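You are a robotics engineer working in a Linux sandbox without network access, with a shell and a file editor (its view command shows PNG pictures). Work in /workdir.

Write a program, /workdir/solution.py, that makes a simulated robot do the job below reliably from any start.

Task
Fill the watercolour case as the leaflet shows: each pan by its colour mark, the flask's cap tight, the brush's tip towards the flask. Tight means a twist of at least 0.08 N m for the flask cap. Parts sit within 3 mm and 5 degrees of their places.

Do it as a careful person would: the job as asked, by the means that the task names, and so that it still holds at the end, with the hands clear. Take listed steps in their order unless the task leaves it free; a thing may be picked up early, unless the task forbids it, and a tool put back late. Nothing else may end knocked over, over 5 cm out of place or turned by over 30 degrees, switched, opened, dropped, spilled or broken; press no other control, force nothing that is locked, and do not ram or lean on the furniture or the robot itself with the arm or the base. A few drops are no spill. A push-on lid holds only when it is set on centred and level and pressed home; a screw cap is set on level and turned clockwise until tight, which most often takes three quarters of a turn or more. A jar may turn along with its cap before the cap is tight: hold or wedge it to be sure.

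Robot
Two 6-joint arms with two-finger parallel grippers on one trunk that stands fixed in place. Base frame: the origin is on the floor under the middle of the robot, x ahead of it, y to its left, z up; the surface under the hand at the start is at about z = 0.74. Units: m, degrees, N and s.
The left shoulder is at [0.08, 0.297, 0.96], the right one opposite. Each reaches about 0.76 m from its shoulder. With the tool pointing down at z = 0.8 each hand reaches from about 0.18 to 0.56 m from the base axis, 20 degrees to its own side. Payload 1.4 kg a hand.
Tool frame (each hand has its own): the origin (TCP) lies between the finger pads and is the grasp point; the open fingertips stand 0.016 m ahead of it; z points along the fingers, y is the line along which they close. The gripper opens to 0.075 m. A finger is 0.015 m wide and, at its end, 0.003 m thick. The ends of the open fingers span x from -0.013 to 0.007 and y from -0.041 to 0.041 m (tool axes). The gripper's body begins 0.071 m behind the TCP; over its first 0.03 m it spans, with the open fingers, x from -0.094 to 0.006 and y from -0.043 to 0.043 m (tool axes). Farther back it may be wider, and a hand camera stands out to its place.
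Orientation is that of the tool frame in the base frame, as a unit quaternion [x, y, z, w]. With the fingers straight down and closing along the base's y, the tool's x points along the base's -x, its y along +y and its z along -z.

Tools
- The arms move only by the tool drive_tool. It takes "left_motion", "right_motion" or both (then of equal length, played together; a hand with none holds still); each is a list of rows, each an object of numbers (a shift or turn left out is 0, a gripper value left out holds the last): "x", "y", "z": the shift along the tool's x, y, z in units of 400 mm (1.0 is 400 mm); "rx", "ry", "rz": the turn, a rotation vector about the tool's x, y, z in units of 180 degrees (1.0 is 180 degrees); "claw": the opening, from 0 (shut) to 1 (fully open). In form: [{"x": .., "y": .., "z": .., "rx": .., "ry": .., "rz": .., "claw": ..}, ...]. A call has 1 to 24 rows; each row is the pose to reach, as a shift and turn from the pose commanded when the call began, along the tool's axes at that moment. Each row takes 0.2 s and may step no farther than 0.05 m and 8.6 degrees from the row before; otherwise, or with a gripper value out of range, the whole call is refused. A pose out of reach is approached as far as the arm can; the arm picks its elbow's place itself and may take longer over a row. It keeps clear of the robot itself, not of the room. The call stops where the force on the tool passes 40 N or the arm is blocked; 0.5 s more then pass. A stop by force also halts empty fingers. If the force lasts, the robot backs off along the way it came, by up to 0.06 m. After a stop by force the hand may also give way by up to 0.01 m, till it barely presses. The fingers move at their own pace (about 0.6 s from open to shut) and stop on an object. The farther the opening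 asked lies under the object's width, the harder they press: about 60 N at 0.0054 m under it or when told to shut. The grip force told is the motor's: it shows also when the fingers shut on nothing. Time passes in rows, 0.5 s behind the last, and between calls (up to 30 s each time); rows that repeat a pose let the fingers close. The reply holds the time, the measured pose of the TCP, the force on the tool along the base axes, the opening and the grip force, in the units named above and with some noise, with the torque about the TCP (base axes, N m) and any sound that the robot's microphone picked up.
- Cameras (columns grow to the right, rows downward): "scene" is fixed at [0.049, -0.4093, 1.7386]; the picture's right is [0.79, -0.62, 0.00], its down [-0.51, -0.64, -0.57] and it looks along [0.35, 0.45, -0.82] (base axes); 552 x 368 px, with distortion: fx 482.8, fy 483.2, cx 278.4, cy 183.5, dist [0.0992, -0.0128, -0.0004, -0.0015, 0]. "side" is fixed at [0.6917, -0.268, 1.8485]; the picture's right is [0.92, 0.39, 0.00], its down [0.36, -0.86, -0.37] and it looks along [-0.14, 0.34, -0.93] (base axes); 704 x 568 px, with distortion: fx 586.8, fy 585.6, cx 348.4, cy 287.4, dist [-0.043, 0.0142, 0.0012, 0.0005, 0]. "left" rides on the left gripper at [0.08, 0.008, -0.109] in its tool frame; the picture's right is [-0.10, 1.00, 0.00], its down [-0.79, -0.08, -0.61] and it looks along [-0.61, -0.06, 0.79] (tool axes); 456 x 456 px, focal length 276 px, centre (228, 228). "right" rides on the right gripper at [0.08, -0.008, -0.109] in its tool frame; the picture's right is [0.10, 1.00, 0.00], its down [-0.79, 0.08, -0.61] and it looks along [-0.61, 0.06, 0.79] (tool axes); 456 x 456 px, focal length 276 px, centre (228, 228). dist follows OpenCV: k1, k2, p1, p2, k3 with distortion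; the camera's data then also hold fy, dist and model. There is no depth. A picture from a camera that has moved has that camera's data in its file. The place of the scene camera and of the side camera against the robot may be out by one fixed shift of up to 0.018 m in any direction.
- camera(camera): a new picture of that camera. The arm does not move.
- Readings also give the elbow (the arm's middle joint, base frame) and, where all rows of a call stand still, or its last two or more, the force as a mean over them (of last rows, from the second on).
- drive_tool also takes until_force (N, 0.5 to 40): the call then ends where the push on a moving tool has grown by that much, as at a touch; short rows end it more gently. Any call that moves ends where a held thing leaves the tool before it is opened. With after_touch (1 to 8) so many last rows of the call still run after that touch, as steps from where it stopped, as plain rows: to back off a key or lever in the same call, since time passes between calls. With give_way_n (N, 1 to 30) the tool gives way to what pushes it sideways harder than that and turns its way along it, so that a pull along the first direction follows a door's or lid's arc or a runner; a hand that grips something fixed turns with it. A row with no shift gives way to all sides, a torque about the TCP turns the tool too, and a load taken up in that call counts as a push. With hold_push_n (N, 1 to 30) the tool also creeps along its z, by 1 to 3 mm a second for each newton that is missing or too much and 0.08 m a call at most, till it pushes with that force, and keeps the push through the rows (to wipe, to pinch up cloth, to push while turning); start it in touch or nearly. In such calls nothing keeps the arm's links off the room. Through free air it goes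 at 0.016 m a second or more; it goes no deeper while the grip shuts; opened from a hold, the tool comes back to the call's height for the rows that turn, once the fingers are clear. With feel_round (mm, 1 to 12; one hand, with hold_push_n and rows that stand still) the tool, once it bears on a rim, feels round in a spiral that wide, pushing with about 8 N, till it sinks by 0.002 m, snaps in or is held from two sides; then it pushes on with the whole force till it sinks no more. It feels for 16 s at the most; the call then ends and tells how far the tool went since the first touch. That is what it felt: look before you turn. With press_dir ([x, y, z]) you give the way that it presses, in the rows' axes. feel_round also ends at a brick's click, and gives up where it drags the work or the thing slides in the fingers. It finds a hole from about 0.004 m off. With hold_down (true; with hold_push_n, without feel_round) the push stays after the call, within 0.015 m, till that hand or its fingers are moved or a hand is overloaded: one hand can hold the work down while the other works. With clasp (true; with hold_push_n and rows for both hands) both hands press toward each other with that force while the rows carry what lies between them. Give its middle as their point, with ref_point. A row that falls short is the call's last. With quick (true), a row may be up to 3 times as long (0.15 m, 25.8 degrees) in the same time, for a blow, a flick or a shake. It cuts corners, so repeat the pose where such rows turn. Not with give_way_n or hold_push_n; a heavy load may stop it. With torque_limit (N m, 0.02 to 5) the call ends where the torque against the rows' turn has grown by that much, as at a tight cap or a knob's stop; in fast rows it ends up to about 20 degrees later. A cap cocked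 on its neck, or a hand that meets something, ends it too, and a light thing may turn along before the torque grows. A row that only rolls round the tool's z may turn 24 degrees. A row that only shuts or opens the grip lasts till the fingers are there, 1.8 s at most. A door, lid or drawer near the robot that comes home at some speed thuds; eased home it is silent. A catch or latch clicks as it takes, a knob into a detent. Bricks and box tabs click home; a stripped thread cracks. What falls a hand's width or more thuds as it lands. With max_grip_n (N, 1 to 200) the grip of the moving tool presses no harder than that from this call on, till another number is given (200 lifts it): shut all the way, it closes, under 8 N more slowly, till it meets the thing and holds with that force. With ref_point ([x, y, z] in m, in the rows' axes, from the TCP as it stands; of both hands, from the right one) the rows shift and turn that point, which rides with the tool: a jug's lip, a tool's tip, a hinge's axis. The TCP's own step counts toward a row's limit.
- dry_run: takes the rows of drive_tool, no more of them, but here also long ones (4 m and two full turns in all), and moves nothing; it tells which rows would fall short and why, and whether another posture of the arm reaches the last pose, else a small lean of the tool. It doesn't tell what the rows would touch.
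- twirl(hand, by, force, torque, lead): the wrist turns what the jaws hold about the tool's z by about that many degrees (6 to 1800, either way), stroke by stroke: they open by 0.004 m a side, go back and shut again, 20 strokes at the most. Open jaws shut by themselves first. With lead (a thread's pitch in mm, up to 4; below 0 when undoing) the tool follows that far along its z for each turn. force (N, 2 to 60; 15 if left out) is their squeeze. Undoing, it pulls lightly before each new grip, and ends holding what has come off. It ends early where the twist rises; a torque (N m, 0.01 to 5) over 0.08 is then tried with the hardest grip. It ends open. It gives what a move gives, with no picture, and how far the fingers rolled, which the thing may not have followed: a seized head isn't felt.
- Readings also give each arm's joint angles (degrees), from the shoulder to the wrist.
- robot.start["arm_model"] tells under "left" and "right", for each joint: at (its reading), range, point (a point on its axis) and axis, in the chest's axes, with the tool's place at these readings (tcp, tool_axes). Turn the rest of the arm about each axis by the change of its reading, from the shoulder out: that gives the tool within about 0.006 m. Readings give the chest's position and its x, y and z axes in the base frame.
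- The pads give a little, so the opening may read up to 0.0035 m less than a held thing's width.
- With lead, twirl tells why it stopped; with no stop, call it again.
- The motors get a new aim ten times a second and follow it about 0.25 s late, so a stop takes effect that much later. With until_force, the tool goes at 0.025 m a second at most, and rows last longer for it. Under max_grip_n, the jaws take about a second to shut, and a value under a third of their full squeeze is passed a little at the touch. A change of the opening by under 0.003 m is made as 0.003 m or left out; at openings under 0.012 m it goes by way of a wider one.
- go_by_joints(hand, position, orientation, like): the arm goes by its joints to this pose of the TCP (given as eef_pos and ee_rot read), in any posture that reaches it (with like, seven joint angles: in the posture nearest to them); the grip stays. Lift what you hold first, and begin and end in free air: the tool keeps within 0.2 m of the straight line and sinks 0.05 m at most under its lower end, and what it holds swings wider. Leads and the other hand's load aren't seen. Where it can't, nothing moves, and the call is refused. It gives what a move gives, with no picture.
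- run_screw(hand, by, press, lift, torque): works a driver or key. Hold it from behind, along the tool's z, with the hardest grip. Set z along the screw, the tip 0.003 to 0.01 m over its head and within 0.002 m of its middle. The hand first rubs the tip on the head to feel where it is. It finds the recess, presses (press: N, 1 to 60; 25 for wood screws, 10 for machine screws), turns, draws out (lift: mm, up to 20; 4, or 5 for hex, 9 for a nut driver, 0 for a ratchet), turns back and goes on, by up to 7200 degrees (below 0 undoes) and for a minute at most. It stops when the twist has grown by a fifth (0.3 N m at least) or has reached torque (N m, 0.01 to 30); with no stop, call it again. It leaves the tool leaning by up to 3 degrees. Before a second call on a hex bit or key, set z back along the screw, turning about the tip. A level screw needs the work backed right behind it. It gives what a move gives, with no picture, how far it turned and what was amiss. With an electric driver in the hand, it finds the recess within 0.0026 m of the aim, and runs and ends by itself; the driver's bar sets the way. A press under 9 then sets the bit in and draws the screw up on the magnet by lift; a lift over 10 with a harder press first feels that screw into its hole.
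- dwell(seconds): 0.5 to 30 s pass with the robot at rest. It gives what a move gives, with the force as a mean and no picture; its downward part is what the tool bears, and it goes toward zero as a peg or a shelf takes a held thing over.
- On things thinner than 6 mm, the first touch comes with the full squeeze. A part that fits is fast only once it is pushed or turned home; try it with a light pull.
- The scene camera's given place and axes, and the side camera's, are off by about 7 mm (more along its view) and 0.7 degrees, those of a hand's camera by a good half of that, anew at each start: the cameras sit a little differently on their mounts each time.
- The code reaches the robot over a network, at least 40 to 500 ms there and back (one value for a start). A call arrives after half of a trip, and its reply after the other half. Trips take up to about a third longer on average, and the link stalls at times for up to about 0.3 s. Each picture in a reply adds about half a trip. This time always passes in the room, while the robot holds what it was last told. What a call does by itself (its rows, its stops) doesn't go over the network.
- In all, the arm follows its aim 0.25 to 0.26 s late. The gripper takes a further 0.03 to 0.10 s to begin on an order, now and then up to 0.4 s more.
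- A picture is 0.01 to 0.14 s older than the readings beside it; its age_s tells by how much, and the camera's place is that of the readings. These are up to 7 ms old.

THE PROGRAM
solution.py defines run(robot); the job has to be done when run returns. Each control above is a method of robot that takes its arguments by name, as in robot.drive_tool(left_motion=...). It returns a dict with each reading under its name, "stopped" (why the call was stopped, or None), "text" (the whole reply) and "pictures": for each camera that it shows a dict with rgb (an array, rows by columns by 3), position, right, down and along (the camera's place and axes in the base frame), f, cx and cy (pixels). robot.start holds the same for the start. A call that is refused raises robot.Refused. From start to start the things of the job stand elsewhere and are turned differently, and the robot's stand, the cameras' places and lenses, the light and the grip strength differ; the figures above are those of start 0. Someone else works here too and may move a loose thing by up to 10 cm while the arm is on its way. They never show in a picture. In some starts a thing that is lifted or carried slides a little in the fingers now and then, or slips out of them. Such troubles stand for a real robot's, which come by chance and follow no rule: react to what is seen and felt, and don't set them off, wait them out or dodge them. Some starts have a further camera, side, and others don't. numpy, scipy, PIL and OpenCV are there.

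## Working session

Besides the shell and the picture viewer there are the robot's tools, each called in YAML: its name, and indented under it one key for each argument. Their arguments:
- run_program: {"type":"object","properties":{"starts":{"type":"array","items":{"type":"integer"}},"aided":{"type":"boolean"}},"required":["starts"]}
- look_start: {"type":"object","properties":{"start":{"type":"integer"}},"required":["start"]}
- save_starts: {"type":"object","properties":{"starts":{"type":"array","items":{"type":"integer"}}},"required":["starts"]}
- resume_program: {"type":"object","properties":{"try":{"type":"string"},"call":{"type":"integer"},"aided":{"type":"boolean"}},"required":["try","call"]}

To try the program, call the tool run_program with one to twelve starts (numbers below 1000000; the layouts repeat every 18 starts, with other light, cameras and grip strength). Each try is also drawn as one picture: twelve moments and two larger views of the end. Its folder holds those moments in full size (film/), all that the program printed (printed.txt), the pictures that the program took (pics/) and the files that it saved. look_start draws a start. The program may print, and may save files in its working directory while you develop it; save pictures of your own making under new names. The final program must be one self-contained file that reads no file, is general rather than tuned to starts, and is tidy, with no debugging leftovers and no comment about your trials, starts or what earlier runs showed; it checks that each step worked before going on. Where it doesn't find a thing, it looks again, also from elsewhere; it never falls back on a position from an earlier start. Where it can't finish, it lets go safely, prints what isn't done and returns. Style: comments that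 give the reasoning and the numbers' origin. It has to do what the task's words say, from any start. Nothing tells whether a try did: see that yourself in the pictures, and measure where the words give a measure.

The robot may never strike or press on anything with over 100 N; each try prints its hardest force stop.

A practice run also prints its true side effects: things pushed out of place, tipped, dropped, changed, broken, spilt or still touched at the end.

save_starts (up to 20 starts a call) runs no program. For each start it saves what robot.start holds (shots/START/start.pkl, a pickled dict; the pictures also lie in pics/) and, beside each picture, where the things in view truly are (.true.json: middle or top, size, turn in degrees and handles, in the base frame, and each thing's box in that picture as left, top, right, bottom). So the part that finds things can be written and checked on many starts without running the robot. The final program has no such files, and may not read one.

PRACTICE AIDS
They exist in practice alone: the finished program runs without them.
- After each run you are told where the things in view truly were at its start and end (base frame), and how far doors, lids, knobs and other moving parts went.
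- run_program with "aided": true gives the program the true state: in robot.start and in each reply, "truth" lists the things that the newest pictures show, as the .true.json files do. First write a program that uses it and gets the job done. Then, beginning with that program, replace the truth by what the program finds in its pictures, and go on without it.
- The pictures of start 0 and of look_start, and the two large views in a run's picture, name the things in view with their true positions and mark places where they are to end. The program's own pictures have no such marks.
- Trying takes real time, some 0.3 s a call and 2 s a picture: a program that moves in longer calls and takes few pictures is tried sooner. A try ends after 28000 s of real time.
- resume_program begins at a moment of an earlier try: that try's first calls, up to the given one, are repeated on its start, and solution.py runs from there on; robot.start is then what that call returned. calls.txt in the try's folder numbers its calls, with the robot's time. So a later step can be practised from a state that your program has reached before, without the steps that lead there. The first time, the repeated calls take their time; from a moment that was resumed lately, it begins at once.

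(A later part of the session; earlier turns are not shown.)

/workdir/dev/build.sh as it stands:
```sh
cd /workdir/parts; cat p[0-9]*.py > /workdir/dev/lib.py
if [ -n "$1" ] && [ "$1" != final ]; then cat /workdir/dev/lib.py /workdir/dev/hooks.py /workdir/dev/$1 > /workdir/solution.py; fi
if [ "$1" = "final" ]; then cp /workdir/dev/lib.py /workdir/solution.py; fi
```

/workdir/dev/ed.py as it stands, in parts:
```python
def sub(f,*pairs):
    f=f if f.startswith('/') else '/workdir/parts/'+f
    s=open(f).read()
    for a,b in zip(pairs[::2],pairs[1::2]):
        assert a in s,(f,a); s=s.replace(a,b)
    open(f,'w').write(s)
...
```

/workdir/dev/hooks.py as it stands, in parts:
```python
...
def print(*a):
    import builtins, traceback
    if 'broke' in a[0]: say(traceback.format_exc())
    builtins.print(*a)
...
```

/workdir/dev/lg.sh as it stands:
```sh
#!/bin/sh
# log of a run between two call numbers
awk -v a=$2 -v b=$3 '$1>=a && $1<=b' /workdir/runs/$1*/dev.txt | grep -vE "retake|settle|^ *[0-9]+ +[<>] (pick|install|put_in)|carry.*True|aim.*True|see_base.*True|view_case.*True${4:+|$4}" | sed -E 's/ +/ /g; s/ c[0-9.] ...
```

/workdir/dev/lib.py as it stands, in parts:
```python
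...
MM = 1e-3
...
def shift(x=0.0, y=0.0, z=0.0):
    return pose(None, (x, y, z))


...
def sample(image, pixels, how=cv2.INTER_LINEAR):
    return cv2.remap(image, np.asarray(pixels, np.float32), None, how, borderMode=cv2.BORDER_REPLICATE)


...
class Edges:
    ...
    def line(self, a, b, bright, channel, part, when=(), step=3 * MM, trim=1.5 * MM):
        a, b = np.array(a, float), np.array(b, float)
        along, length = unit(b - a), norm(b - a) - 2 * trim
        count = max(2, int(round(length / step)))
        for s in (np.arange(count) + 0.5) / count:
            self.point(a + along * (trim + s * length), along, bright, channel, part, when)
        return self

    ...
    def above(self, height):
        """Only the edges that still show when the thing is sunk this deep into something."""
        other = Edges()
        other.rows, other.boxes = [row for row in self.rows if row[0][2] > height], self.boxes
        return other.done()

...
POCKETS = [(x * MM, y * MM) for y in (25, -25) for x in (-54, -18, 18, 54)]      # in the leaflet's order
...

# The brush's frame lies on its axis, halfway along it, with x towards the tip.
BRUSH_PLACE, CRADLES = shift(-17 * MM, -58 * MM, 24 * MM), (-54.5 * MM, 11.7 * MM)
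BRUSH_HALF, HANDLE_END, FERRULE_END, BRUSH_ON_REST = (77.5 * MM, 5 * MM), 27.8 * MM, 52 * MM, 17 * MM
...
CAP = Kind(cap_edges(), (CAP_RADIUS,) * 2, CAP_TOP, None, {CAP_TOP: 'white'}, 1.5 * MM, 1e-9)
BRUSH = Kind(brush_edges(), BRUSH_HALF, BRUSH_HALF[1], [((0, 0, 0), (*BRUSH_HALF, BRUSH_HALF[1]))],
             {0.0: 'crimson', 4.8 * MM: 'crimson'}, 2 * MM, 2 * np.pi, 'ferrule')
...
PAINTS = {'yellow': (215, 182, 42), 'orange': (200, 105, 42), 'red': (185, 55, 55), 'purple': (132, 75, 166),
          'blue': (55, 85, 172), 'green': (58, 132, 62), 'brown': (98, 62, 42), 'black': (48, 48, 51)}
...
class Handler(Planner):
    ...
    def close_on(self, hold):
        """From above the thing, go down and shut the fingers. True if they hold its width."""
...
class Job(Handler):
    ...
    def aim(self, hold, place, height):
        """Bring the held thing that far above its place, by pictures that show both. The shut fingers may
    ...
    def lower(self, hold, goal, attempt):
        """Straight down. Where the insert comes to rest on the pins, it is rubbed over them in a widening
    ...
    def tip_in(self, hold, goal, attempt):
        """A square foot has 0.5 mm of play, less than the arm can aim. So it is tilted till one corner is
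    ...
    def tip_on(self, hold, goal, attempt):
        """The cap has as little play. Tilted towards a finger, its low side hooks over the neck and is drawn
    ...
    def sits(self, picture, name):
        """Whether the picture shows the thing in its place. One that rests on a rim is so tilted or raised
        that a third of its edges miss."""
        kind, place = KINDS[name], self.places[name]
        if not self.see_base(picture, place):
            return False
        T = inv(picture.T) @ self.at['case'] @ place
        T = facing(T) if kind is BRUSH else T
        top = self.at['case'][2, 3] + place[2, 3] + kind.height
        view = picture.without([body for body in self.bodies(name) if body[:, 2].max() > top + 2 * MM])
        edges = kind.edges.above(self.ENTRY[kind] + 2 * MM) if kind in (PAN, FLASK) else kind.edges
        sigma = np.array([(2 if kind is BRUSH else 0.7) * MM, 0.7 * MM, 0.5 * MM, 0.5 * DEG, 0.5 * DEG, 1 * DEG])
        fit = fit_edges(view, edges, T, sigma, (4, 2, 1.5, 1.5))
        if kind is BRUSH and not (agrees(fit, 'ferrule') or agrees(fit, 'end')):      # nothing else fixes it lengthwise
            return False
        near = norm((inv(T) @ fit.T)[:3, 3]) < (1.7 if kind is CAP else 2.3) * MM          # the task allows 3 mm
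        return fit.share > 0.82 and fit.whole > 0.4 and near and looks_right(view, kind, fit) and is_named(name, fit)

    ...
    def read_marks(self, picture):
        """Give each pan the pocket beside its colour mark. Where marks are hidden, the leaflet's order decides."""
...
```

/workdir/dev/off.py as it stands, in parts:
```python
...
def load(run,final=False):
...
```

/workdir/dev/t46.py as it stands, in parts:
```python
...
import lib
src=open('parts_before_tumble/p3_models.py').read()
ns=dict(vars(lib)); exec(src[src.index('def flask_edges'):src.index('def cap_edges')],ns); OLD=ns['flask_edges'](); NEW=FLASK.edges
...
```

View /tmp/v.png

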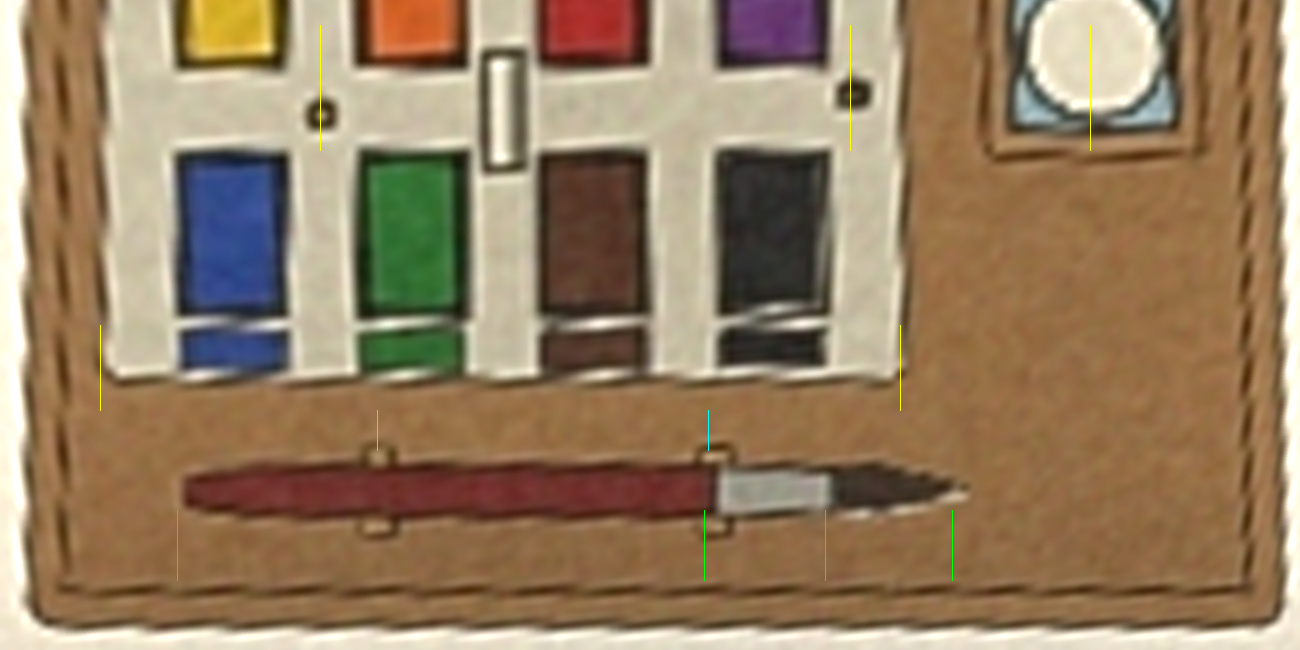

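```bash
cd /workdir/dev; cat > t50.py <<'E'
from off import *
from scipy.optimize import least_squares
ps,_=load('048_start12')
s=4; xs=np.arange(-135,135,1/s)+.5/s; ys=np.arange(95,-95,-1/s)-.5/s; G=np.stack(np.meshgrid(xs,ys),-1); X,Y=G[...,0],G[...,1]
def box(cx,cy,hx,hy): return (abs(X-cx)<hx)&(abs(Y-cy)<hy)
def render(bx):
    im=np.full(X.shape+(3,),(150.,145,132)); lines=np.zeros(X.shape,bool)
    def put(cx,cy,hx,hy,c):
        im[box(cx,cy,hx,hy)]=c; im[box(cx,cy,hx+.5,hy+.5)&~box(cx,cy,hx-.5,hy-.5)]=(35,25,20)
    put(0,0,125,85,(100,72,44)); put(0,0,118,78,(100,72,44)); put(88,30,21.5,21.5,(100,72,44)); put(88,30,16.2,16.2,(95,120,135)); put(-30,18,80,54,(135,130,115)); put(-30,18,4,12,(160,155,140))
    r=np.hypot(X-88,Y-30); im[r<15]=(35,25,20); im[r<14]=(165,160,145)
    for (x,y),c in zip(POCKETS,PAINTS.values()):
        put(x*1e3-30,y*1e3+18,10.7,16.2,np.array(c)*.62); im[box(x*1e3-30,np.sign(y)*48+18,10.5,4)]=np.array(c)*.62
    return im.astype('f')
ref=cv2.GaussianBlur(render(0),(0,0),1.2*s); mask=~box(-16,-58,90,15)
src=(np.array([[241,182],[695,232],[665,499],[290,479]],float)+.5)/3-.5; dst=np.array([[125,-85],[-125,-85],[-125,85],[125,85]],float)
out=[]
for p in ps[::-1]:
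    if p is not ps[-1]:
        a,b=[cv2.SIFT_create().detectAndCompute(cv2.resize(cv2.cvtColor(q.raw[:200],cv2.COLOR_RGB2GRAY),None,fx=2,fy=2),None) for q in (ps[-1],p)]
        mm=[x for x,y in cv2.BFMatcher().knnMatch(a[1],b[1],2) if x.distance<.75*y.distance]
        Hh=cv2.findHomography(np.float32([a[0][x.queryIdx].pt for x in mm])/2,np.float32([b[0][x.trainIdx].pt for x in mm])/2,cv2.RANSAC,1.5)[0]
        c0=cv2.perspectiveTransform(src[None],Hh)[0]
    else: c0=src
    def rect(c,g=G):
        return sample(p.raw.astype('f'),cv2.perspectiveTransform(g,cv2.getPerspectiveTransform(dst.astype('f'),c.reshape(4,2).astype('f'))),cv2.INTER_CUBIC)
    def res(v):
        a=cv2.GaussianBlur(rect(v[:8]),(0,0),.7*s); return ((a*v[8:]-ref)[::3,::3][mask[::3,::3]]).ravel()
    v=np.r_[c0.ravel(),1,1,1]
    for it in range(12):
        r=res(v); st=np.r_[[.15]*8,[.01]*3]; J=np.stack([(res(v+st[i]*np.eye(11)[i])-res(v-st[i]*np.eye(11)[i]))/2/st[i] for i in range(11)],1); v=v-np.linalg.lstsq(J,r,rcond=None)[0]
    im=rect(v[:8])*v[8:]; out.append(im)
    prof=im[(abs(ys+58)<1.5)].mean(0)
    def edge(ch,a,b,sg):
        d=sg*np.gradient(cv2.GaussianBlur((prof@np.array(ch,'f'))[None],(0,0),2)[0]); w=np.where((xs>a)&(xs<b),np.maximum(d-.5*d[(xs>a)&(xs<b)].max(),0),0); return round((w*xs).sum()/w.sum(),1)
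    print(r.std().round(1),'end',edge((0,1,0),-100,-88,-1),'ferrule',edge((0,1,1),5,20,1),edge((0,1,1),30,42,-1),'tip',edge((1,0,0),52,70,1))
im=np.clip(np.mean(out,0)*1.5,0,255).astype(np.uint8)[...,::-1].copy()
im=cv2.resize(im[int((95+25)*s):int((95+80)*s),int(25*s):int(215*s)],None,fx=2,fy=2,interpolation=cv2.INTER_CUBIC)
for x in range(-100,80,5):
    cv2.line(im,(int((x+110)*8),330),(int((x+110)*8),345 if x%10 else 360),(0,255,0),1)
    if x%20==0: cv2.putText(im,str(x),(int((x+110)*8)-10,380),0,.5,(0,255,0),1)
cv2.imwrite('/tmp/v.png',im)
E
python3 t50.py
```

```text
14.0 end -94.4 ferrule 13.0 35.2 tip 59.3
15.0 end -94.0 ferrule 12.7 35.6 tip 59.9
15.7 end -94.5 ferrule 12.6 35.9 tip 60.3
39.4 end -91.9 ferrule 13.4 35.0 tip 56.1
19.2 end -94.4 ferrule 13.4 35.5 tip 59.5
```

View /tmp/v.png

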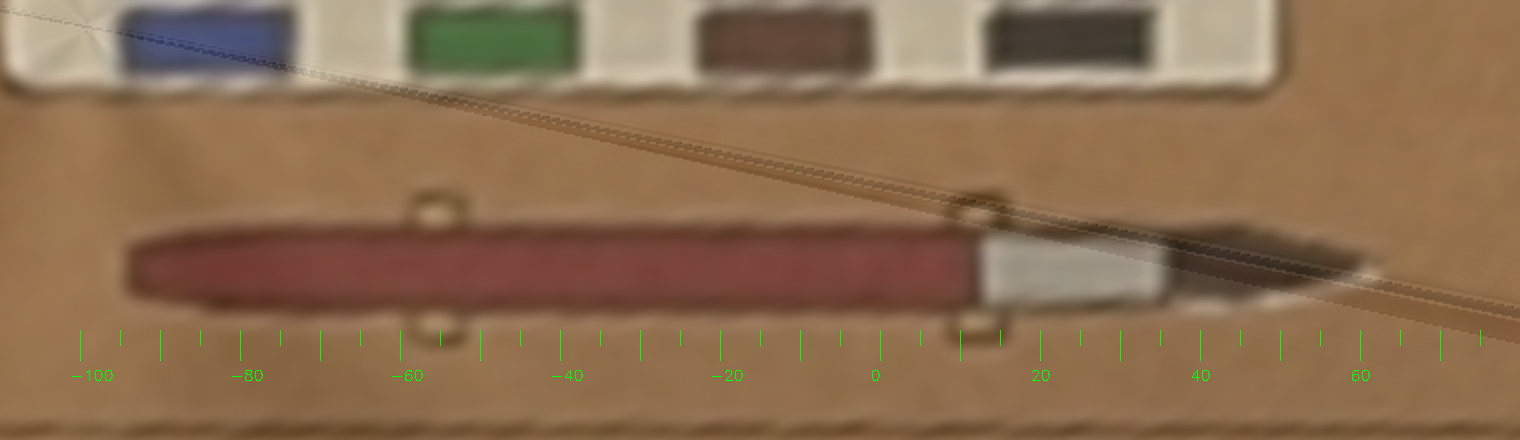

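```bash
cd /workdir; grep -H "sits.*brush" runs/03[278]*/dev.txt runs/04[345]*/dev.txt | sed -E 's/ +/ /g; s/runs.//; s/.dev.txt//' | cut -c1-120 | head -50
```

```text
032_start112: 891 sits p172 brush = True fit72/1.00 [ 0.1 0.2 0.9 0. -0.7 -0.4] true(342,-119,17,-45,t36)
032_start112: 894 sits p173 brush = True fit72/1.00 [ 1. 0.3 -0.1 0. -0.3 -0.3] true(342,-119,17,-45,t36)
032_start113: 421 sits p86 brush = True fit67/0.93 [-1.7 -0.1 0.1 0. -0.2 -0.1] true(362,-27,17,-107,t36)
032_start113: 424 sits p87 brush = True fit70/0.97 [-1.7 -0.1 0.3 -0. -0.5 -0.1] true(362,-27,17,-107,t36)
032_start114: 610 sits p125 brush = True fit71/0.99 [ 0.5 -0.3 0.1 0.1 0.4 -0.2] true(391,100,17,-178,t25)
032_start114: 615 sits p126 brush = True fit70/0.97 [ 0.5 -0.3 0.4 0. -0.5 -0.4] true(391,100,17,-178,t25)
032_start115: 508 sits p97 brush = True fit71/0.99 [-0.4 -0.2 0. -0.1 -0.2 -0.2] true(421,84,18,176,t18)
032_start115: 513 sits p98 brush = True fit70/0.97 [-0.6 -0.3 0.1 0. -0.2 -0.4] true(421,84,18,176,t18)
032_start116: 480 sits p95 brush = True fit69/0.96 [ 1.5 -0. -0.1 0. -0.2 -0.2] true(413,-139,18,-86,t18)
032_start116: 484 sits p96 brush = True fit71/0.99 [ 1.4 0.2 0.3 -0. -0.4 -0.3] true(413,-139,18,-86,t18)
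032_start117: 849 sits p178 brush = True fit71/0.99 [ 0.9 0.2 0.2 0. 0.7 -0. ] true(315,-22,18,-62,t18)
032_start117: 852 sits p179 brush = True fit69/0.96 [ 1.2 0.3 0.2 -0. -0.6 -0.1] true(315,-22,18,-62,t18)
037_start118: 405 sits p95 brush = True fit61/0.85 [ 0.1 0.4 0.5 -0. -0. 0. ] true(346,-111,18,-49,t18)
037_start118: 407 sits p96 brush = True fit70/0.97 [ 0.2 0.6 0.4 -0. -0.4 0.1] true(346,-111,18,-49,t18)
037_start119: 423 sits p97 brush = True fit72/1.00 [ 0.7 -0.3 -0.3 -0. 0.3 0.1] true(380,40,18,178,t22)
037_start119: 425 sits p98 brush = True fit71/0.99 [ 1.2 -0.4 0.1 0. -0.6 0. ] true(380,40,18,178,t22)
037_start120: 435 sits p98 brush = True fit72/1.00 [ 1.1 -0.1 0.1 0. -0.6 0.2] true(298,-26,18,-62,t18)
037_start120: 438 sits p99 brush = True fit68/0.94 [ 1.1 0.1 -0. -0. -0.4 0.1] true(298,-26,18,-62,t18)
037_start121: 448 sits p105 brush = True fit70/0.97 [ 0.7 0.2 1. 0. -0.1 -0.2] true(391,-27,17,172,t36)
037_start121: 450 sits p106 brush = True fit71/0.99 [ 0.8 -0. 0.1 0. -0.1 -0.4] true(391,-27,17,172,t36)
037_start122: 490 sits p112 brush = True fit67/0.93 [-0.7 -0.5 0.5 -0. 0.7 0.2] true(305,57,18,-88,t19)
037_start122: 494 sits p113 brush = True fit50/1.00 [-0.5 -0.5 0.1 0. -0.3 0.1] true(305,57,18,-88,t19)
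037_start123: 467 sits p101 brush = True fit66/0.92 [-1.4 0.1 -0. -0.1 0.2 0.3] true(401,100,19,-139,t0)
037_start123: 471 sits p102 brush = True fit72/1.00 [-1.2 0. -0. 0. -0.5 0. ] true(401,100,19,-139,t0)
037_start123: 691 sits p169 brush = True fit70/0.97 [-1.1 0.1 0.1 -0. -0.6 0.1] true(401,100,19,-139,t0)
037_start123: 928 sits p236 brush = True fit72/1.00 [-1.3 0. -0.2 0. -0.5 0. ] true(402,100,19,-139,t0)
038_start127: 668 sits p132 brush = True fit72/1.00 [ 0. 0.4 0.2 -0. -0.4 -0. ] true(286,-80,18,-79,t18)
038_start127: 670 sits p133 brush = True fit72/1.00 [ 0. 0.5 0.3 -0. -0.4 -0. ] true(286,-80,18,-79,t18)
043_start124: 520 sits p108 brush = False fit39/0.54 [ 0. -0.5 -0. -0. 0. -0.1] true(360,-144,18,-5,t18)
043_start124: 522 sits p109 brush = False fit37/0.51 [-0. -0.4 0. -0. 0. -0.2] true(360,-144,18,-5,t18)
043_start124: 524 sits p110 brush = False fit40/0.62 [ 0. -0.4 0. -0. 0.1 0.1] true(360,-144,18,-5,t18)
043_start124: 544 sits p115 brush = True fit70/0.97 [-0.4 -0.3 -0. 0. -0. -0.1] true(346,-142,18,-5,t18)
043_start124: 546 sits p116 brush = True fit51/0.96 [-0.4 -0.3 0.1 -0. -0.1 -0. ] true(346,-142,18,-5,t18)
043_start125: 448 sits p104 brush = True fit66/0.92 [ 0.3 -0.3 0.2 0.1 0.1 0.4] true(305,41,17,-96,t36)
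043_start125: 452 sits p105 brush = True fit55/1.00 [ 0.6 -0.3 0.2 0. -0.5 0.2] true(305,41,17,-96,t36)
043_start126: 444 sits p105 brush = True fit70/0.97 [ 1.1 0.1 0.3 0. -0.7 -0.2] true(305,20,18,-80,t18)
043_start126: 448 sits p106 brush = True fit50/1.00 [ 1.3 0.4 0.2 0. -0.6 -0. ] true(305,20,18,-80,t18)
043_start128: 479 sits p111 brush = True fit70/0.97 [-0.3 -0.4 -0.8 -0. 0.2 0.2] true(412,-129,18,66,t19)
043_start128: 481 sits p112 brush = True fit70/0.97 [-0.6 -0.6 -0.7 0. -0. 0.1] true(412,-129,18,66,t19)
043_start129: 433 sits p102 brush = False fit51/0.71 [ 1. -0.4 0.3 0.1 0. 0.1] true(345,80,18,-112,t18)
043_start129: 435 sits p103 brush = True fit64/0.89 [ 0.7 -0.3 0.5 0. -0.3 0.2] true(345,80,18,-112,t18)
043_start129: 439 sits p104 brush = True fit55/0.96 [ 0.8 0.1 0.3 0. -0.6 0.1] true(345,80,18,-112,t18)
043_start135: 467 sits p107 brush = False fit59/0.82 [-1.6 -0.1 0.7 0. 0.8 0.3] true(305,29,18,-74,t18)
043_start135: 469 sits p108 brush = True fit62/0.98 [-1.7 0.3 0.4 -0. -0.4 0. ] true(305,29,18,-74,t18)
043_start135: 473 sits p109 brush = True fit51/0.96 [-1.6 0.2 -0. 0. 0. 0.1] true(305,29,18,-74,t18)
044_start132: 0 sits p122 brush = True fit72/1.00 [ 0.2 -0.3 0.2 0. 0.4 0.2] 
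044_start132: 0 sits p123 brush = True fit72/1.00 [ 0. -0.3 0.1 0. -0.5 0.1] 
044_start132: 0 sits p127 brush = True fit71/0.99 [ 0.1 -0.3 0.1 0. -0.5 0.1] 
044_start132: 0 sits p131 brush = True fit72/1.00 [ 0. -0.3 0.1 0. -0.4 0.1] 
044_start133: 0 sits p126 brush = False fit69/0.96 [-2.4 0.1 0.4 -0. 0.4 -0.1] 
```

```bash
cd /workdir/dev; cat > e1.py <<'E'
from ed import *
sub('p3_models.py',"""# The brush's frame lies on its axis, halfway along it, with x towards the tip.
BRUSH_PLACE, CRADLES = shift(-17 * MM,""","""# The brush's frame lies on its axis, halfway along it, with x towards the tip. The cradles don't fix it
# lengthwise; that place is measured in the leaflet's view from above.
BRUSH_PLACE, CRADLES = shift(-16.1 * MM,""")
sub('p8_steps.py',"< (1.7 if kind is CAP else 2.3) * MM          # the task allows 3 mm","< {CAP: 1.7, BRUSH: 2.0}.get(kind, 2.3) * MM      # the task allows 3 mm")
E
python3 e1.py; sh build.sh x7.py; awk 'length>120' lib.py
cat > odd.sh <<'E'
#!/bin/sh
# anything out of the ordinary in a batch
for d in /workdir/runs/$1*/; do grep -E "STOPPED|SHORT|Trace|put_back <|> search|stand_up|achieve = False|close_on.*False|aim.*False|read_marks.*False|sits.*False|tip_on.*False|tighten = False|lower.*False|tip_in.*False|see p.*False" $d/dev.txt | grep -v "= None" | sed -E 's/ +/ /g; s/<([a-z]+) [^>]*>/\1/; s/\([^)]*\)//g' | awk -v n=$(basename $d) 'BEGIN{printf "%s:",n} {k=($2==">"||$2=="<")?$3" "$4:($2=="sits"||$2=="see")?$2" "$4:$2" "$3; printf " %s %s;",$1,k} END{print ""}'; done
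E
```

```text
(no output)
```

run_program:
  starts: [143,144,145,146,147,148]
  aided: true

```text
start 143: the program ran to its end; ended at 1512 s after 949 calls; force stops 0; side effects: none; picture: runs/049_start143/film.png
truly, at the start (base frame, m): watercolour case middle [0.501, 0.108, 0.752], turned -99.0 degrees; pan insert middle [0.686, 0.134, 0.751], turned 86.0 degrees; paint pan middle [0.356, -0.159, 0.747], turned 123.0 degrees; paint pan middle [0.273, 0.257, 0.747], turned -33.0 degrees; paint pan middle [0.528, 0.356, 0.747], turned 48.0 degrees; paint pan middle [0.303, -0.23, 0.747], turned -103.0 degrees; paint pan middle [0.313, 0.093, 0.747], turned 173.0 degrees; paint pan middle [0.498, -0.164, 0.747], turned -98.0 degrees; paint pan middle [0.568, -0.252, 0.747], turned -85.0 degrees; paint pan middle [0.446, 0.413, 0.747], turned -46.0 degrees; water flask middle [0.528, -0.084, 0.764], turned 173.0 degrees; wash brush middle [0.688, -0.116, 0.757], turned -112.0 degrees; flask cap middle [0.479, -0.084, 0.747], turned -92.0 degrees
truly, at the end (base frame, m): watercolour case middle [0.359, 0.019, 0.752], turned -96.0 degrees; pan insert middle [0.381, 0.047, 0.763], turned -96.0 degrees; paint pan middle [0.412, 0.098, 0.759], turned -96.0 degrees; paint pan middle [0.408, 0.062, 0.759], turned -96.0 degrees; paint pan middle [0.404, 0.026, 0.759], turned 84.0 degrees; paint pan middle [0.4, -0.01, 0.759], turned -96.0 degrees; paint pan middle [0.362, 0.103, 0.759], turned -96.0 degrees; paint pan middle [0.358, 0.067, 0.759], turned -97.0 degrees; paint pan middle [0.354, 0.032, 0.759], turned -96.0 degrees; paint pan middle [0.351, -0.003, 0.759], turned -96.0 degrees; water flask middle [0.38, -0.072,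 0.776], turned -98.0 degrees; wash brush middle [0.303, 0.043, 0.764], turned -96.0 degrees; flask cap middle [0.38, -0.072, 0.797], turned -49.0 degrees
The case is filled.

start 144: the program ran to its end; ended at 972 s after 429 calls; force stops 0; side effects: none; picture: runs/049_start144/film.png
truly, at the start (base frame, m): watercolour case middle [0.559, 0.084, 0.752], turned -81.0 degrees; pan insert middle [0.685, 0.38, 0.751], turned -135.0 degrees; paint pan middle [0.43, -0.175, 0.747], turned -92.0 degrees; paint pan middle [0.344, 0.266, 0.747], turned -132.0 degrees; paint pan middle [0.479, 0.376, 0.747], turned 111.0 degrees; paint pan middle [0.485, -0.216, 0.747], turned 139.0 degrees; paint pan middle [0.38, 0.209, 0.747], turned 167.0 degrees; paint pan middle [0.415, -0.031, 0.747], turned 119.0 degrees; paint pan middle [0.399, -0.229, 0.747], turned 82.0 degrees; paint pan middle [0.449, 0.323, 0.747], turned 117.0 degrees; water flask middle [0.551, -0.119, 0.764], turned 71.0 degrees; wash brush middle [0.641, -0.136, 0.757], turned -53.0 degrees; flask cap middle [0.621, -0.259, 0.747], turned 102.0 degrees
truly, at the end (base frame, m): watercolour case middle [0.365, 0.013, 0.752], turned -81.0 degrees; pan insert middle [0.377, 0.046, 0.763], turned -81.0 degrees; paint pan middle [0.393, 0.103, 0.759], turned -81.0 degrees; paint pan middle [0.399, 0.067, 0.759], turned -81.0 degrees; paint pan middle [0.405, 0.032, 0.759], turned 99.0 degrees; paint pan middle [0.41, -0.004, 0.759], turned 99.0 degrees; paint pan middle [0.344, 0.095, 0.759], turned 99.0 degrees; paint pan middle [0.35, 0.059, 0.759], turned -81.0 degrees; paint pan middle [0.355, 0.024, 0.759], turned 99.0 degrees; paint pan middle [0.361, -0.011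, 0.759], turned 99.0 degrees; water flask middle [0.409, -0.069, 0.776], turned -172.0 degrees; wash brush middle [0.305, 0.019, 0.764], turned -81.0 degrees; flask cap middle [0.409, -0.069, 0.797], turned 18.0 degrees
The case is filled.

start 145: the program ran to its end; ended at 909 s after 466 calls; force stops 0; side effects: none; picture: runs/049_start145/film.png
truly, at the start (base frame, m): watercolour case middle [0.503, -0.053, 0.752], turned -90.0 degrees; pan insert middle [0.536, 0.179, 0.751], turned 88.0 degrees; paint pan middle [0.381, -0.251, 0.747], turned -66.0 degrees; paint pan middle [0.336, 0.085, 0.747], turned 123.0 degrees; paint pan middle [0.434, 0.413, 0.747], turned 128.0 degrees; paint pan middle [0.368, -0.392, 0.747], turned -49.0 degrees; paint pan middle [0.377, 0.028, 0.747], turned -114.0 degrees; paint pan middle [0.359, -0.128, 0.747], turned 23.0 degrees; paint pan middle [0.269, -0.209, 0.747], turned -127.0 degrees; paint pan middle [0.423, 0.279, 0.747], turned -160.0 degrees; water flask middle [0.476, -0.241, 0.764], turned -91.0 degrees; wash brush middle [0.614, -0.29, 0.757], turned -73.0 degrees; flask cap middle [0.543, -0.251, 0.747], turned 139.0 degrees; brush rest middle [0.611, -0.282, 0.748], turned -73.0 degrees
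truly, at the end (base frame, m): watercolour case middle [0.361, -0.074, 0.752], turned -68.0 degrees; pan insert middle [0.366, -0.04, 0.763], turned -69.0 degrees; paint pan middle [0.37, 0.02, 0.759], turned -69.0 degrees; paint pan middle [0.383, -0.013, 0.759], turned 111.0 degrees; paint pan middle [0.396, -0.047, 0.759], turned 111.0 degrees; paint pan middle [0.409, -0.08, 0.759], turned -69.0 degrees; paint pan middle [0.323, 0.002, 0.759], turned -69.0 degrees; paint pan middle [0.337, -0.032, 0.759], turned -69.0 degrees; paint pan middle [0.35, -0.065, 0.759], turned 111.0 degrees; paint pan middle [0.362, -0.099, 0.759], turned -69.0 degrees; water flask middle [0.421, -0.145, 0.776], turned -69.0 degrees; wash brush middle [0.302, -0.082, 0.764], turned -69.0 degrees; flask cap middle [0.421, -0.145, 0.797], turned -20.0 degrees
The case is filled.

start 146: the program ran to its end; ended at 874 s after 480 calls; force stops 0; side effects: none; picture: runs/049_start146/film.png
truly, at the start (base frame, m): watercolour case middle [0.708, -0.102, 0.752], turned 19.0 degrees; pan insert middle [0.726, 0.266, 0.751], turned -176.0 degrees; paint pan middle [0.434, -0.282, 0.747], turned -96.0 degrees; paint pan middle [0.389, -0.007, 0.747], turned 66.0 degrees; paint pan middle [0.562, 0.121, 0.747], turned -52.0 degrees; paint pan middle [0.504, -0.489, 0.747], turned 92.0 degrees; paint pan middle [0.434, -0.117, 0.747], turned 0.0 degrees; paint pan middle [0.514, -0.215, 0.747], turned -25.0 degrees; paint pan middle [0.564, -0.294, 0.747], turned -110.0 degrees; paint pan middle [0.457, 0.125, 0.747], turned 175.0 degrees; water flask middle [0.656, -0.284, 0.764], turned 94.0 degrees; wash brush middle [0.77, -0.344, 0.757], turned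 -116.0 degrees; flask cap middle [0.546, -0.422, 0.747], turned 16.0 degrees
truly, at the end (base frame, m): watercolour case middle [0.368, -0.093, 0.752], turned 65.0 degrees; pan insert middle [0.339, -0.112, 0.763], turned 65.0 degrees; paint pan middle [0.292, -0.15, 0.759], turned -115.0 degrees; paint pan middle [0.308, -0.118, 0.759], turned 65.0 degrees; paint pan middle [0.323, -0.085, 0.759], turned -115.0 degrees; paint pan middle [0.339, -0.053, 0.759], turned 65.0 degrees; paint pan middle [0.338, -0.172, 0.759], turned 65.0 degrees; paint pan middle [0.353, -0.139, 0.759], turned 65.0 degrees; paint pan middle [0.369, -0.107, 0.759], turned -115.0 degrees; paint pan middle [0.384, -0.074, 0.759], turned -115.0 degrees; water flask middle [0.379, -0.001, 0.776], turned 64.0 degrees; wash brush middle [0.413, -0.132, 0.764], turned 64.0 degrees; flask cap middle [0.379, -0.001, 0.797], turned -73.0 degrees
The case is filled.

start 147: the program ran to its end; ended at 954 s after 435 calls; force stops 0; side effects: none; picture: runs/049_start147/film.png
truly, at the start (base frame, m): watercolour case middle [0.524, 0.094, 0.752], turned -93.0 degrees; pan insert middle [0.745, 0.333, 0.751], turned 168.0 degrees; paint pan middle [0.376, -0.032, 0.747], turned 5.0 degrees; paint pan middle [0.353, 0.264, 0.747], turned -146.0 degrees; paint pan middle [0.441, 0.402, 0.747], turned -19.0 degrees; paint pan middle [0.272, -0.194, 0.747], turned 137.0 degrees; paint pan middle [0.288, 0.124, 0.747], turned -71.0 degrees; paint pan middle [0.45, -0.159, 0.747], turned -109.0 degrees; paint pan middle [0.339, -0.136, 0.747], turned -5.0 degrees; paint pan middle [0.288, 0.206, 0.747], turned 151.0 degrees; water flask middle [0.455, -0.078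, 0.764], turned 100.0 degrees; wash brush middle [0.611, -0.18, 0.757], turned -89.0 degrees; flask cap middle [0.481, -0.216, 0.747], turned -125.0 degrees
truly, at the end (base frame, m): watercolour case middle [0.392, 0.043, 0.752], turned -112.0 degrees; pan insert middle [0.419, 0.064, 0.763], turned -112.0 degrees; paint pan middle [0.463, 0.104, 0.759], turned 68.0 degrees; paint pan middle [0.45, 0.071, 0.759], turned -112.0 degrees; paint pan middle [0.436, 0.038, 0.759], turned -112.0 degrees; paint pan middle [0.422, 0.004, 0.759], turned 68.0 degrees; paint pan middle [0.417, 0.123, 0.759], turned -112.0 degrees; paint pan middle [0.403, 0.09, 0.759], turned -113.0 degrees; paint pan middle [0.39, 0.057, 0.759], turned -112.0 degrees; paint pan middle [0.375, 0.023, 0.759], turned 68.0 degrees; water flask middle [0.386, -0.05, 0.776], turned 156.0 degrees; wash brush middle [0.343, 0.079, 0.764], turned -112.0 degrees; flask cap middle [0.386, -0.05, 0.797], turned -87.0 degrees
The case is filled.

start 148: the program ran to its end; ended at 1004 s after 507 calls; force stops 0; side effects: none; picture: runs/049_start148/film.png
truly, at the start (base frame, m): watercolour case middle [0.594, -0.059, 0.752], turned -8.0 degrees; pan insert middle [0.675, 0.167, 0.751], turned 8.0 degrees; paint pan middle [0.288, -0.217, 0.747], turned -106.0 degrees; paint pan middle [0.341, 0.013, 0.747], turned -25.0 degrees; paint pan middle [0.528, 0.388, 0.747], turned -19.0 degrees; paint pan middle [0.478, -0.415, 0.747], turned 21.0 degrees; paint pan middle [0.46, 0.119, 0.747], turned 86.0 degrees; paint pan middle [0.577, -0.235, 0.747], turned -59.0 degrees; paint pan middle [0.413, -0.275, 0.747], turned -150.0 degrees; paint pan middle [0.549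, 0.107, 0.747], turned 98.0 degrees; water flask middle [0.48, -0.292, 0.764], turned -72.0 degrees; wash brush middle [0.723, -0.348, 0.757], turned -71.0 degrees; flask cap middle [0.577, -0.371, 0.747], turned 7.0 degrees
truly, at the end (base frame, m): watercolour case middle [0.366, -0.085, 0.752], turned -10.0 degrees; pan insert middle [0.339, -0.062, 0.763], turned -10.0 degrees; paint pan middle [0.291, -0.028, 0.759], turned -10.0 degrees; paint pan middle [0.326, -0.034, 0.759], turned 170.0 degrees; paint pan middle [0.362, -0.041, 0.759], turned -10.0 degrees; paint pan middle [0.397, -0.047, 0.759], turned 170.0 degrees; paint pan middle [0.282, -0.077, 0.759], turned -10.0 degrees; paint pan middle [0.317, -0.083, 0.759], turned -10.0 degrees; paint pan middle [0.352, -0.089, 0.759], turned 170.0 degrees; paint pan middle [0.388, -0.096, 0.759], turned -10.0 degrees; water flask middle [0.458, -0.071, 0.776], turned 79.0 degrees; wash brush middle [0.339, -0.139, 0.764], turned -10.0 degrees; flask cap middle [0.458, -0.071, 0.797], turned -125.0 degrees
The case is filled.
```

```bash
cd /workdir; sh dev/odd.sh 049
```

```text
049_start143: 112 STOPPED drive_tool; 115 put_back blue; 116 search blue; 182 search insert; 207 STOPPED drive_tool; 208 put_back insert; 209 search insert; 258 tip_in yellow; 267 aim yellow; 267 put_back yellow; 300 tip_in yellow; 312 tip_in yellow; 322 tip_in yellow; 332 tip_in yellow; 333 put_back yellow; 362 tip_in yellow; 436 tip_in purple; 490 tip_in green; 520 tip_in brown; 657 STOPPED drive_tool; 664 STOPPED drive_tool; 687 sits brush; 689 sits brush; 691 sits brush; 714 sits brush; 716 sits brush; 718 sits brush; 739 sits brush; 741 sits brush; 743 sits brush; 768 sits brush; 770 sits brush; 772 sits brush; 795 sits brush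; 797 sits brush; 799 sits brush; 820 sits brush; 822 sits brush; 824 sits brush; 826 achieve =; 846 sits brush; 848 sits brush; 850 sits brush; 871 sits brush; 873 sits brush; 875 sits brush; 896 sits brush; 898 sits brush; 900 sits brush; 921 sits brush; 923 sits brush; 925 sits brush;
049_start144: 397 STOPPED drive_tool; 403 STOPPED drive_tool;
049_start145: 75 see blue; 403 STOPPED drive_tool; 410 STOPPED drive_tool; 436 sits brush; 438 sits brush; 440 sits brush;
049_start146: 162 search insert; 247 sits red; 435 STOPPED drive_tool; 445 STOPPED drive_tool; 474 sits yellow; 474 sits cap;
049_start147: 145 search insert; 399 STOPPED drive_tool; 405 STOPPED drive_tool; 412 sits cap;
049_start148: 79 see orange; 233 sits red; 294 sits green; 426 STOPPED drive_tool; 432 STOPPED drive_tool; 440 sits cap; 442 sits cap; 451 close_on brush; 458 close_on brush; 478 sits brush; 480 sits brush; 482 sits brush; 484 sits brush; 504 sits brush;
```

```bash
cd /workdir; sh dev/lg.sh 049_start143 670 770 "see_held|close_on|see_askew|achieve|CHECK" 130 | head -24; sh dev/lg.sh 049_start145 420 470 "see_held|close_on|see_askew|achieve|CHECK" 130;  sh dev/lg.sh 049_start148 436 510 "see_held|see_askew|achieve|CHECK|sits.*(True)" 130; grep "bool\|left True\|right True" runs/049_start143/dev.txt | cut -c1-250
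```

```text
 671 sits p144 cap = True fit39/0.93 [-0.2 0.1 0.1 0. -0.3 -0. ] true(380,-72,50,-50,t0)
 671 < tighten = True 
 673 see p145 brush 20.0m 209.4m = True (690.3,-119.3,20.2,-112.6)true(688,-116,12,-112,t0)
 684 lower <brush right w10 l44 g8.4> (303.6,40.9,22.8,-96.5) 0 = True [-1.9 1.6 0.1 0.3 0.5 -0.2]
 687 sits p148 brush = False fit41/0.57 [-1.2 0.2 0.2 0. 0.3 0.4] true(305,44,17,-96,t51)
 689 sits p149 brush = False fit71/0.99 [-3. 0.3 0.2 -0. -0.3 0.4] true(305,44,17,-96,t51)
 691 sits p150 brush = False fit71/0.99 [-3. 0.5 0. 0. -0. 0.2] true(305,44,17,-96,t51)
 711 lower <brush left w10 l0 g8.7> (304.6,41.3,23.8,-96.7) 0 = True [-1.9 0.7 -0.5 -0.2 0.4 0.1]
 714 sits p155 brush = False fit71/0.99 [-2.6 -0.2 -0.3 0. -0.7 -0. ] true(305,44,17,-96,t54)
 716 sits p156 brush = False fit72/1.00 [-2.6 0.1 -0.2 0. -0.5 0.1] true(305,44,17,-96,t54)
 718 sits p157 brush = False fit72/1.00 [-2.9 -0. -0.6 -0. -0.6 0.2] true(305,44,17,-96,t54)
 736 lower <brush left w10 l0 g8.7> (304.2,41.1,23.9,-96.8) 0 = True [-2. 1.1 -0.2 -0.2 0.4 0.2]
 739 sits p162 brush = False fit70/0.97 [-2.6 -0.5 -0.3 -0. -0.9 0. ] true(304,44,17,-96,t55)
 741 sits p163 brush = False fit72/1.00 [-2.4 -0.3 0. -0. -0.6 0.1] true(304,44,17,-96,t55)
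 743 sits p164 brush = False fit72/1.00 [-2.6 -0.6 -0.6 0. -0.7 0.1] true(304,44,17,-96,t55)
 765 lower <brush right w10 l0 g8.7> (305.0,39.9,22.9,-96.9) 0 = True [-1.4 0.2 0.7 0.3 0.1 0.3]
 768 sits p170 brush = False fit67/0.93 [-2.6 -0.2 0.1 0. -0.1 -0.2] true(304,44,17,-97,t54)
 770 sits p171 brush = False fit70/0.97 [-2.3 -0.2 0.4 0. -0.3 -0.3] true(304,44,17,-97,t54)
 433 lower <brush right w10 l14 g8.9> (300.2,-81.4,23.8,-68.2) 0 = True [ 1.1 -1.2 0.6 -0.2 -0.1 0. ]
 436 sits p99 brush = False fit69/0.96 [ 2.6 -0. 0. 0. -0.5 0. ] true(302,-83,19,-68,t0)
 438 sits p100 brush = False fit69/0.96 [ 2.7 0.3 0.2 -0. -0.2 -0. ] true(302,-83,19,-68,t0)
 440 sits p101 brush = False fit69/0.96 [ 2.8 0.4 0.2 -0. -0.2 -0.1] true(302,-83,19,-68,t0)
 459 lower <brush right w10 l0 g8.9> (300.0,-80.4,23.4,-68.2) 0 = True [ 1.1 -1.4 0.1 -0.4 -0.1 -0.3]
 462 sits p106 brush = True fit70/0.97 [ 1.7 0.1 0.2 -0. -0.2 -0.2] true(302,-82,19,-69,t0)
 462 > inspect
 465 sits p107 yellow = True fit47/0.90 [-0.5 0.9 0.4 0.1 -0.2 -0.1] true(370,20,12,-69,t0)
 465 sits p107 orange = True fit64/1.00 [-0.4 0.8 0.1 -0.1 0. 0.3] true(383,-13,12,111,t0)
 465 sits p107 red = True fit67/1.00 [-0.3 0.9 0.1 0.1 -0. -0. ] true(396,-47,12,111,t0)
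 465 sits p107 purple = True fit68/1.00 [-0.1 0.7 -0.1 0.2 0. 0.2] true(409,-80,12,-69,t0)
 465 sits p107 blue = True fit67/0.99 [-0.7 0.6 0.4 -0. 0.4 -0. ] true(323,2,12,-69,t0)
 465 sits p107 green = True fit67/1.00 [-0.4 0.7 0. -0. -0.1 -0.2] true(337,-32,12,-69,t0)
 465 sits p107 brown = True fit63/1.00 [-0.6 0.6 -0.1 0. -0.1 0.1] true(350,-65,12,111,t0)
 465 sits p107 black = True fit68/1.00 [-0.1 -0. -0.5 0. 0. -0.2] true(362,-99,12,-69,t0)
 465 sits p107 cap = True fit38/0.86 [ 0.2 0.2 -0.1 0.1 0.2 -0. ] true(421,-145,50,-20,t0)
 465 sits p107 brush = True fit67/0.93 [ 1.6 0.1 0.3 0. -0.6 -0.2] true(302,-82,19,-69,t0)
 465 < inspect = None 
 466 PEAK MB 403
 436 twist right way18(458.3,-67.7,75.6,0.0) = True 0.04 0.0274
 440 sits p99 cap = False fit32/0.80 [ 0.3 -0.5 0. -0.3 0.1 -0. ] true(458,-71,50,-125,t0)
 442 sits p100 cap = False fit32/0.78 [-0. -0.3 0.1 -0.1 -0. -0. ] true(458,-71,50,-125,t0)
 444 < tighten = True 
 447 see p102 brush 20.0m 209.4m = True (726.7,-347.2,18.3,-71.4)true(723,-348,12,-71,t0)
 451 close_on <brush right w10 l41 g32.0> = False 
 453 see p103 brush 20.0m 209.4m = True (721.4,-349.2,19.7,-68.0)true(719,-351,12,-68,t0)
 458 close_on <brush right w10 l41 g32.0> = False 
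 460 see p104 brush 20.0m 209.4m = True (725.3,-348.9,19.3,-67.2)true(722,-352,12,-67,t0)
 463 close_on <brush right w10 l36 g8.5> = True 
 473 lower <brush right w10 l36 g8.5> (339.6,-137.8,22.6,-9.9) 0 = True [-0.8 -0.5 0.4 0. 0.2 -0. ]
 476 > inspect
 478 sits p108 brush = False fit50/0.98 [-2.5 0. 0.2 -0. -0.5 -0.2] true(338,-139,17,-10,t36)
 480 sits p109 brush = False fit71/0.99 [-2.1 0.1 -0.4 -0. -0.3 -0.4] true(338,-139,17,-10,t36)
 482 sits p110 brush = False fit66/0.97 [-2.6 0. 0.1 -0. -0.1 -0.3] true(338,-139,17,-10,t36)
 484 sits p111 brush = False fit72/1.00 [-2.1 0.2 -0.7 -0. -0.1 -0.3] true(338,-139,17,-10,t36)
 484 < inspect = None 
 491 close_on <brush right w10 l0 g8.7> = True 
 499 lower <brush right w10 l0 g8.7> (339.9,-138.6,23.2,-9.9) 0 = True [-1.7 -0.4 0.1 -0.1 0.1 0. ]
 502 > inspect
 504 sits p116 brush = False fit51/1.00 [-2.1 -0.4 0.2 0. -0.3 -0. ] true(339,-139,17,-10,t36)
 506 < inspect = None 
 507 PEAK MB 426
  73 left True 7 off [ 0.1  0.   0.  -3.5 -1.3  1. ] mount [ 1.9 -2.2 -2.2  0.   0.1 -0.2] base [-12.7   3.5   2.3   0.   -0.1] rms [1.1 0.4 0.3 0.1 0.  0.1]
  73 right True 7 off [-0.5 -0.1  0.2 -0.2  1.5  1.1] mount [-2.8  1.3  9.5  0.   0.7  0.3] base [-0.6 -0.2 -2.8 -0.6 -0.5] rms [0.6 0.9 0.8 0.1 0.1 0.1]
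 171 left True 11 off [ 0.1  0.1  0.1 -3.7 -1.3  1.1] mount [ 1.9 -2.1 -2.1  0.1  0.1 -0.1] base [-12.5   3.4   3.3   0.1  -0.1] rms [1.1 0.4 0.2 0.1 0.  0.1]
 171 right True 11 off [-0.5 -0.1  0.2 -0.4  1.4  1.1] mount [-2.7  1.3  9.6  0.   0.6  0.3] base [-0.9 -1.5 -1.1 -0.7 -0.4] rms [0.6 0.8 0.7 0.1 0.1 0.1]
```

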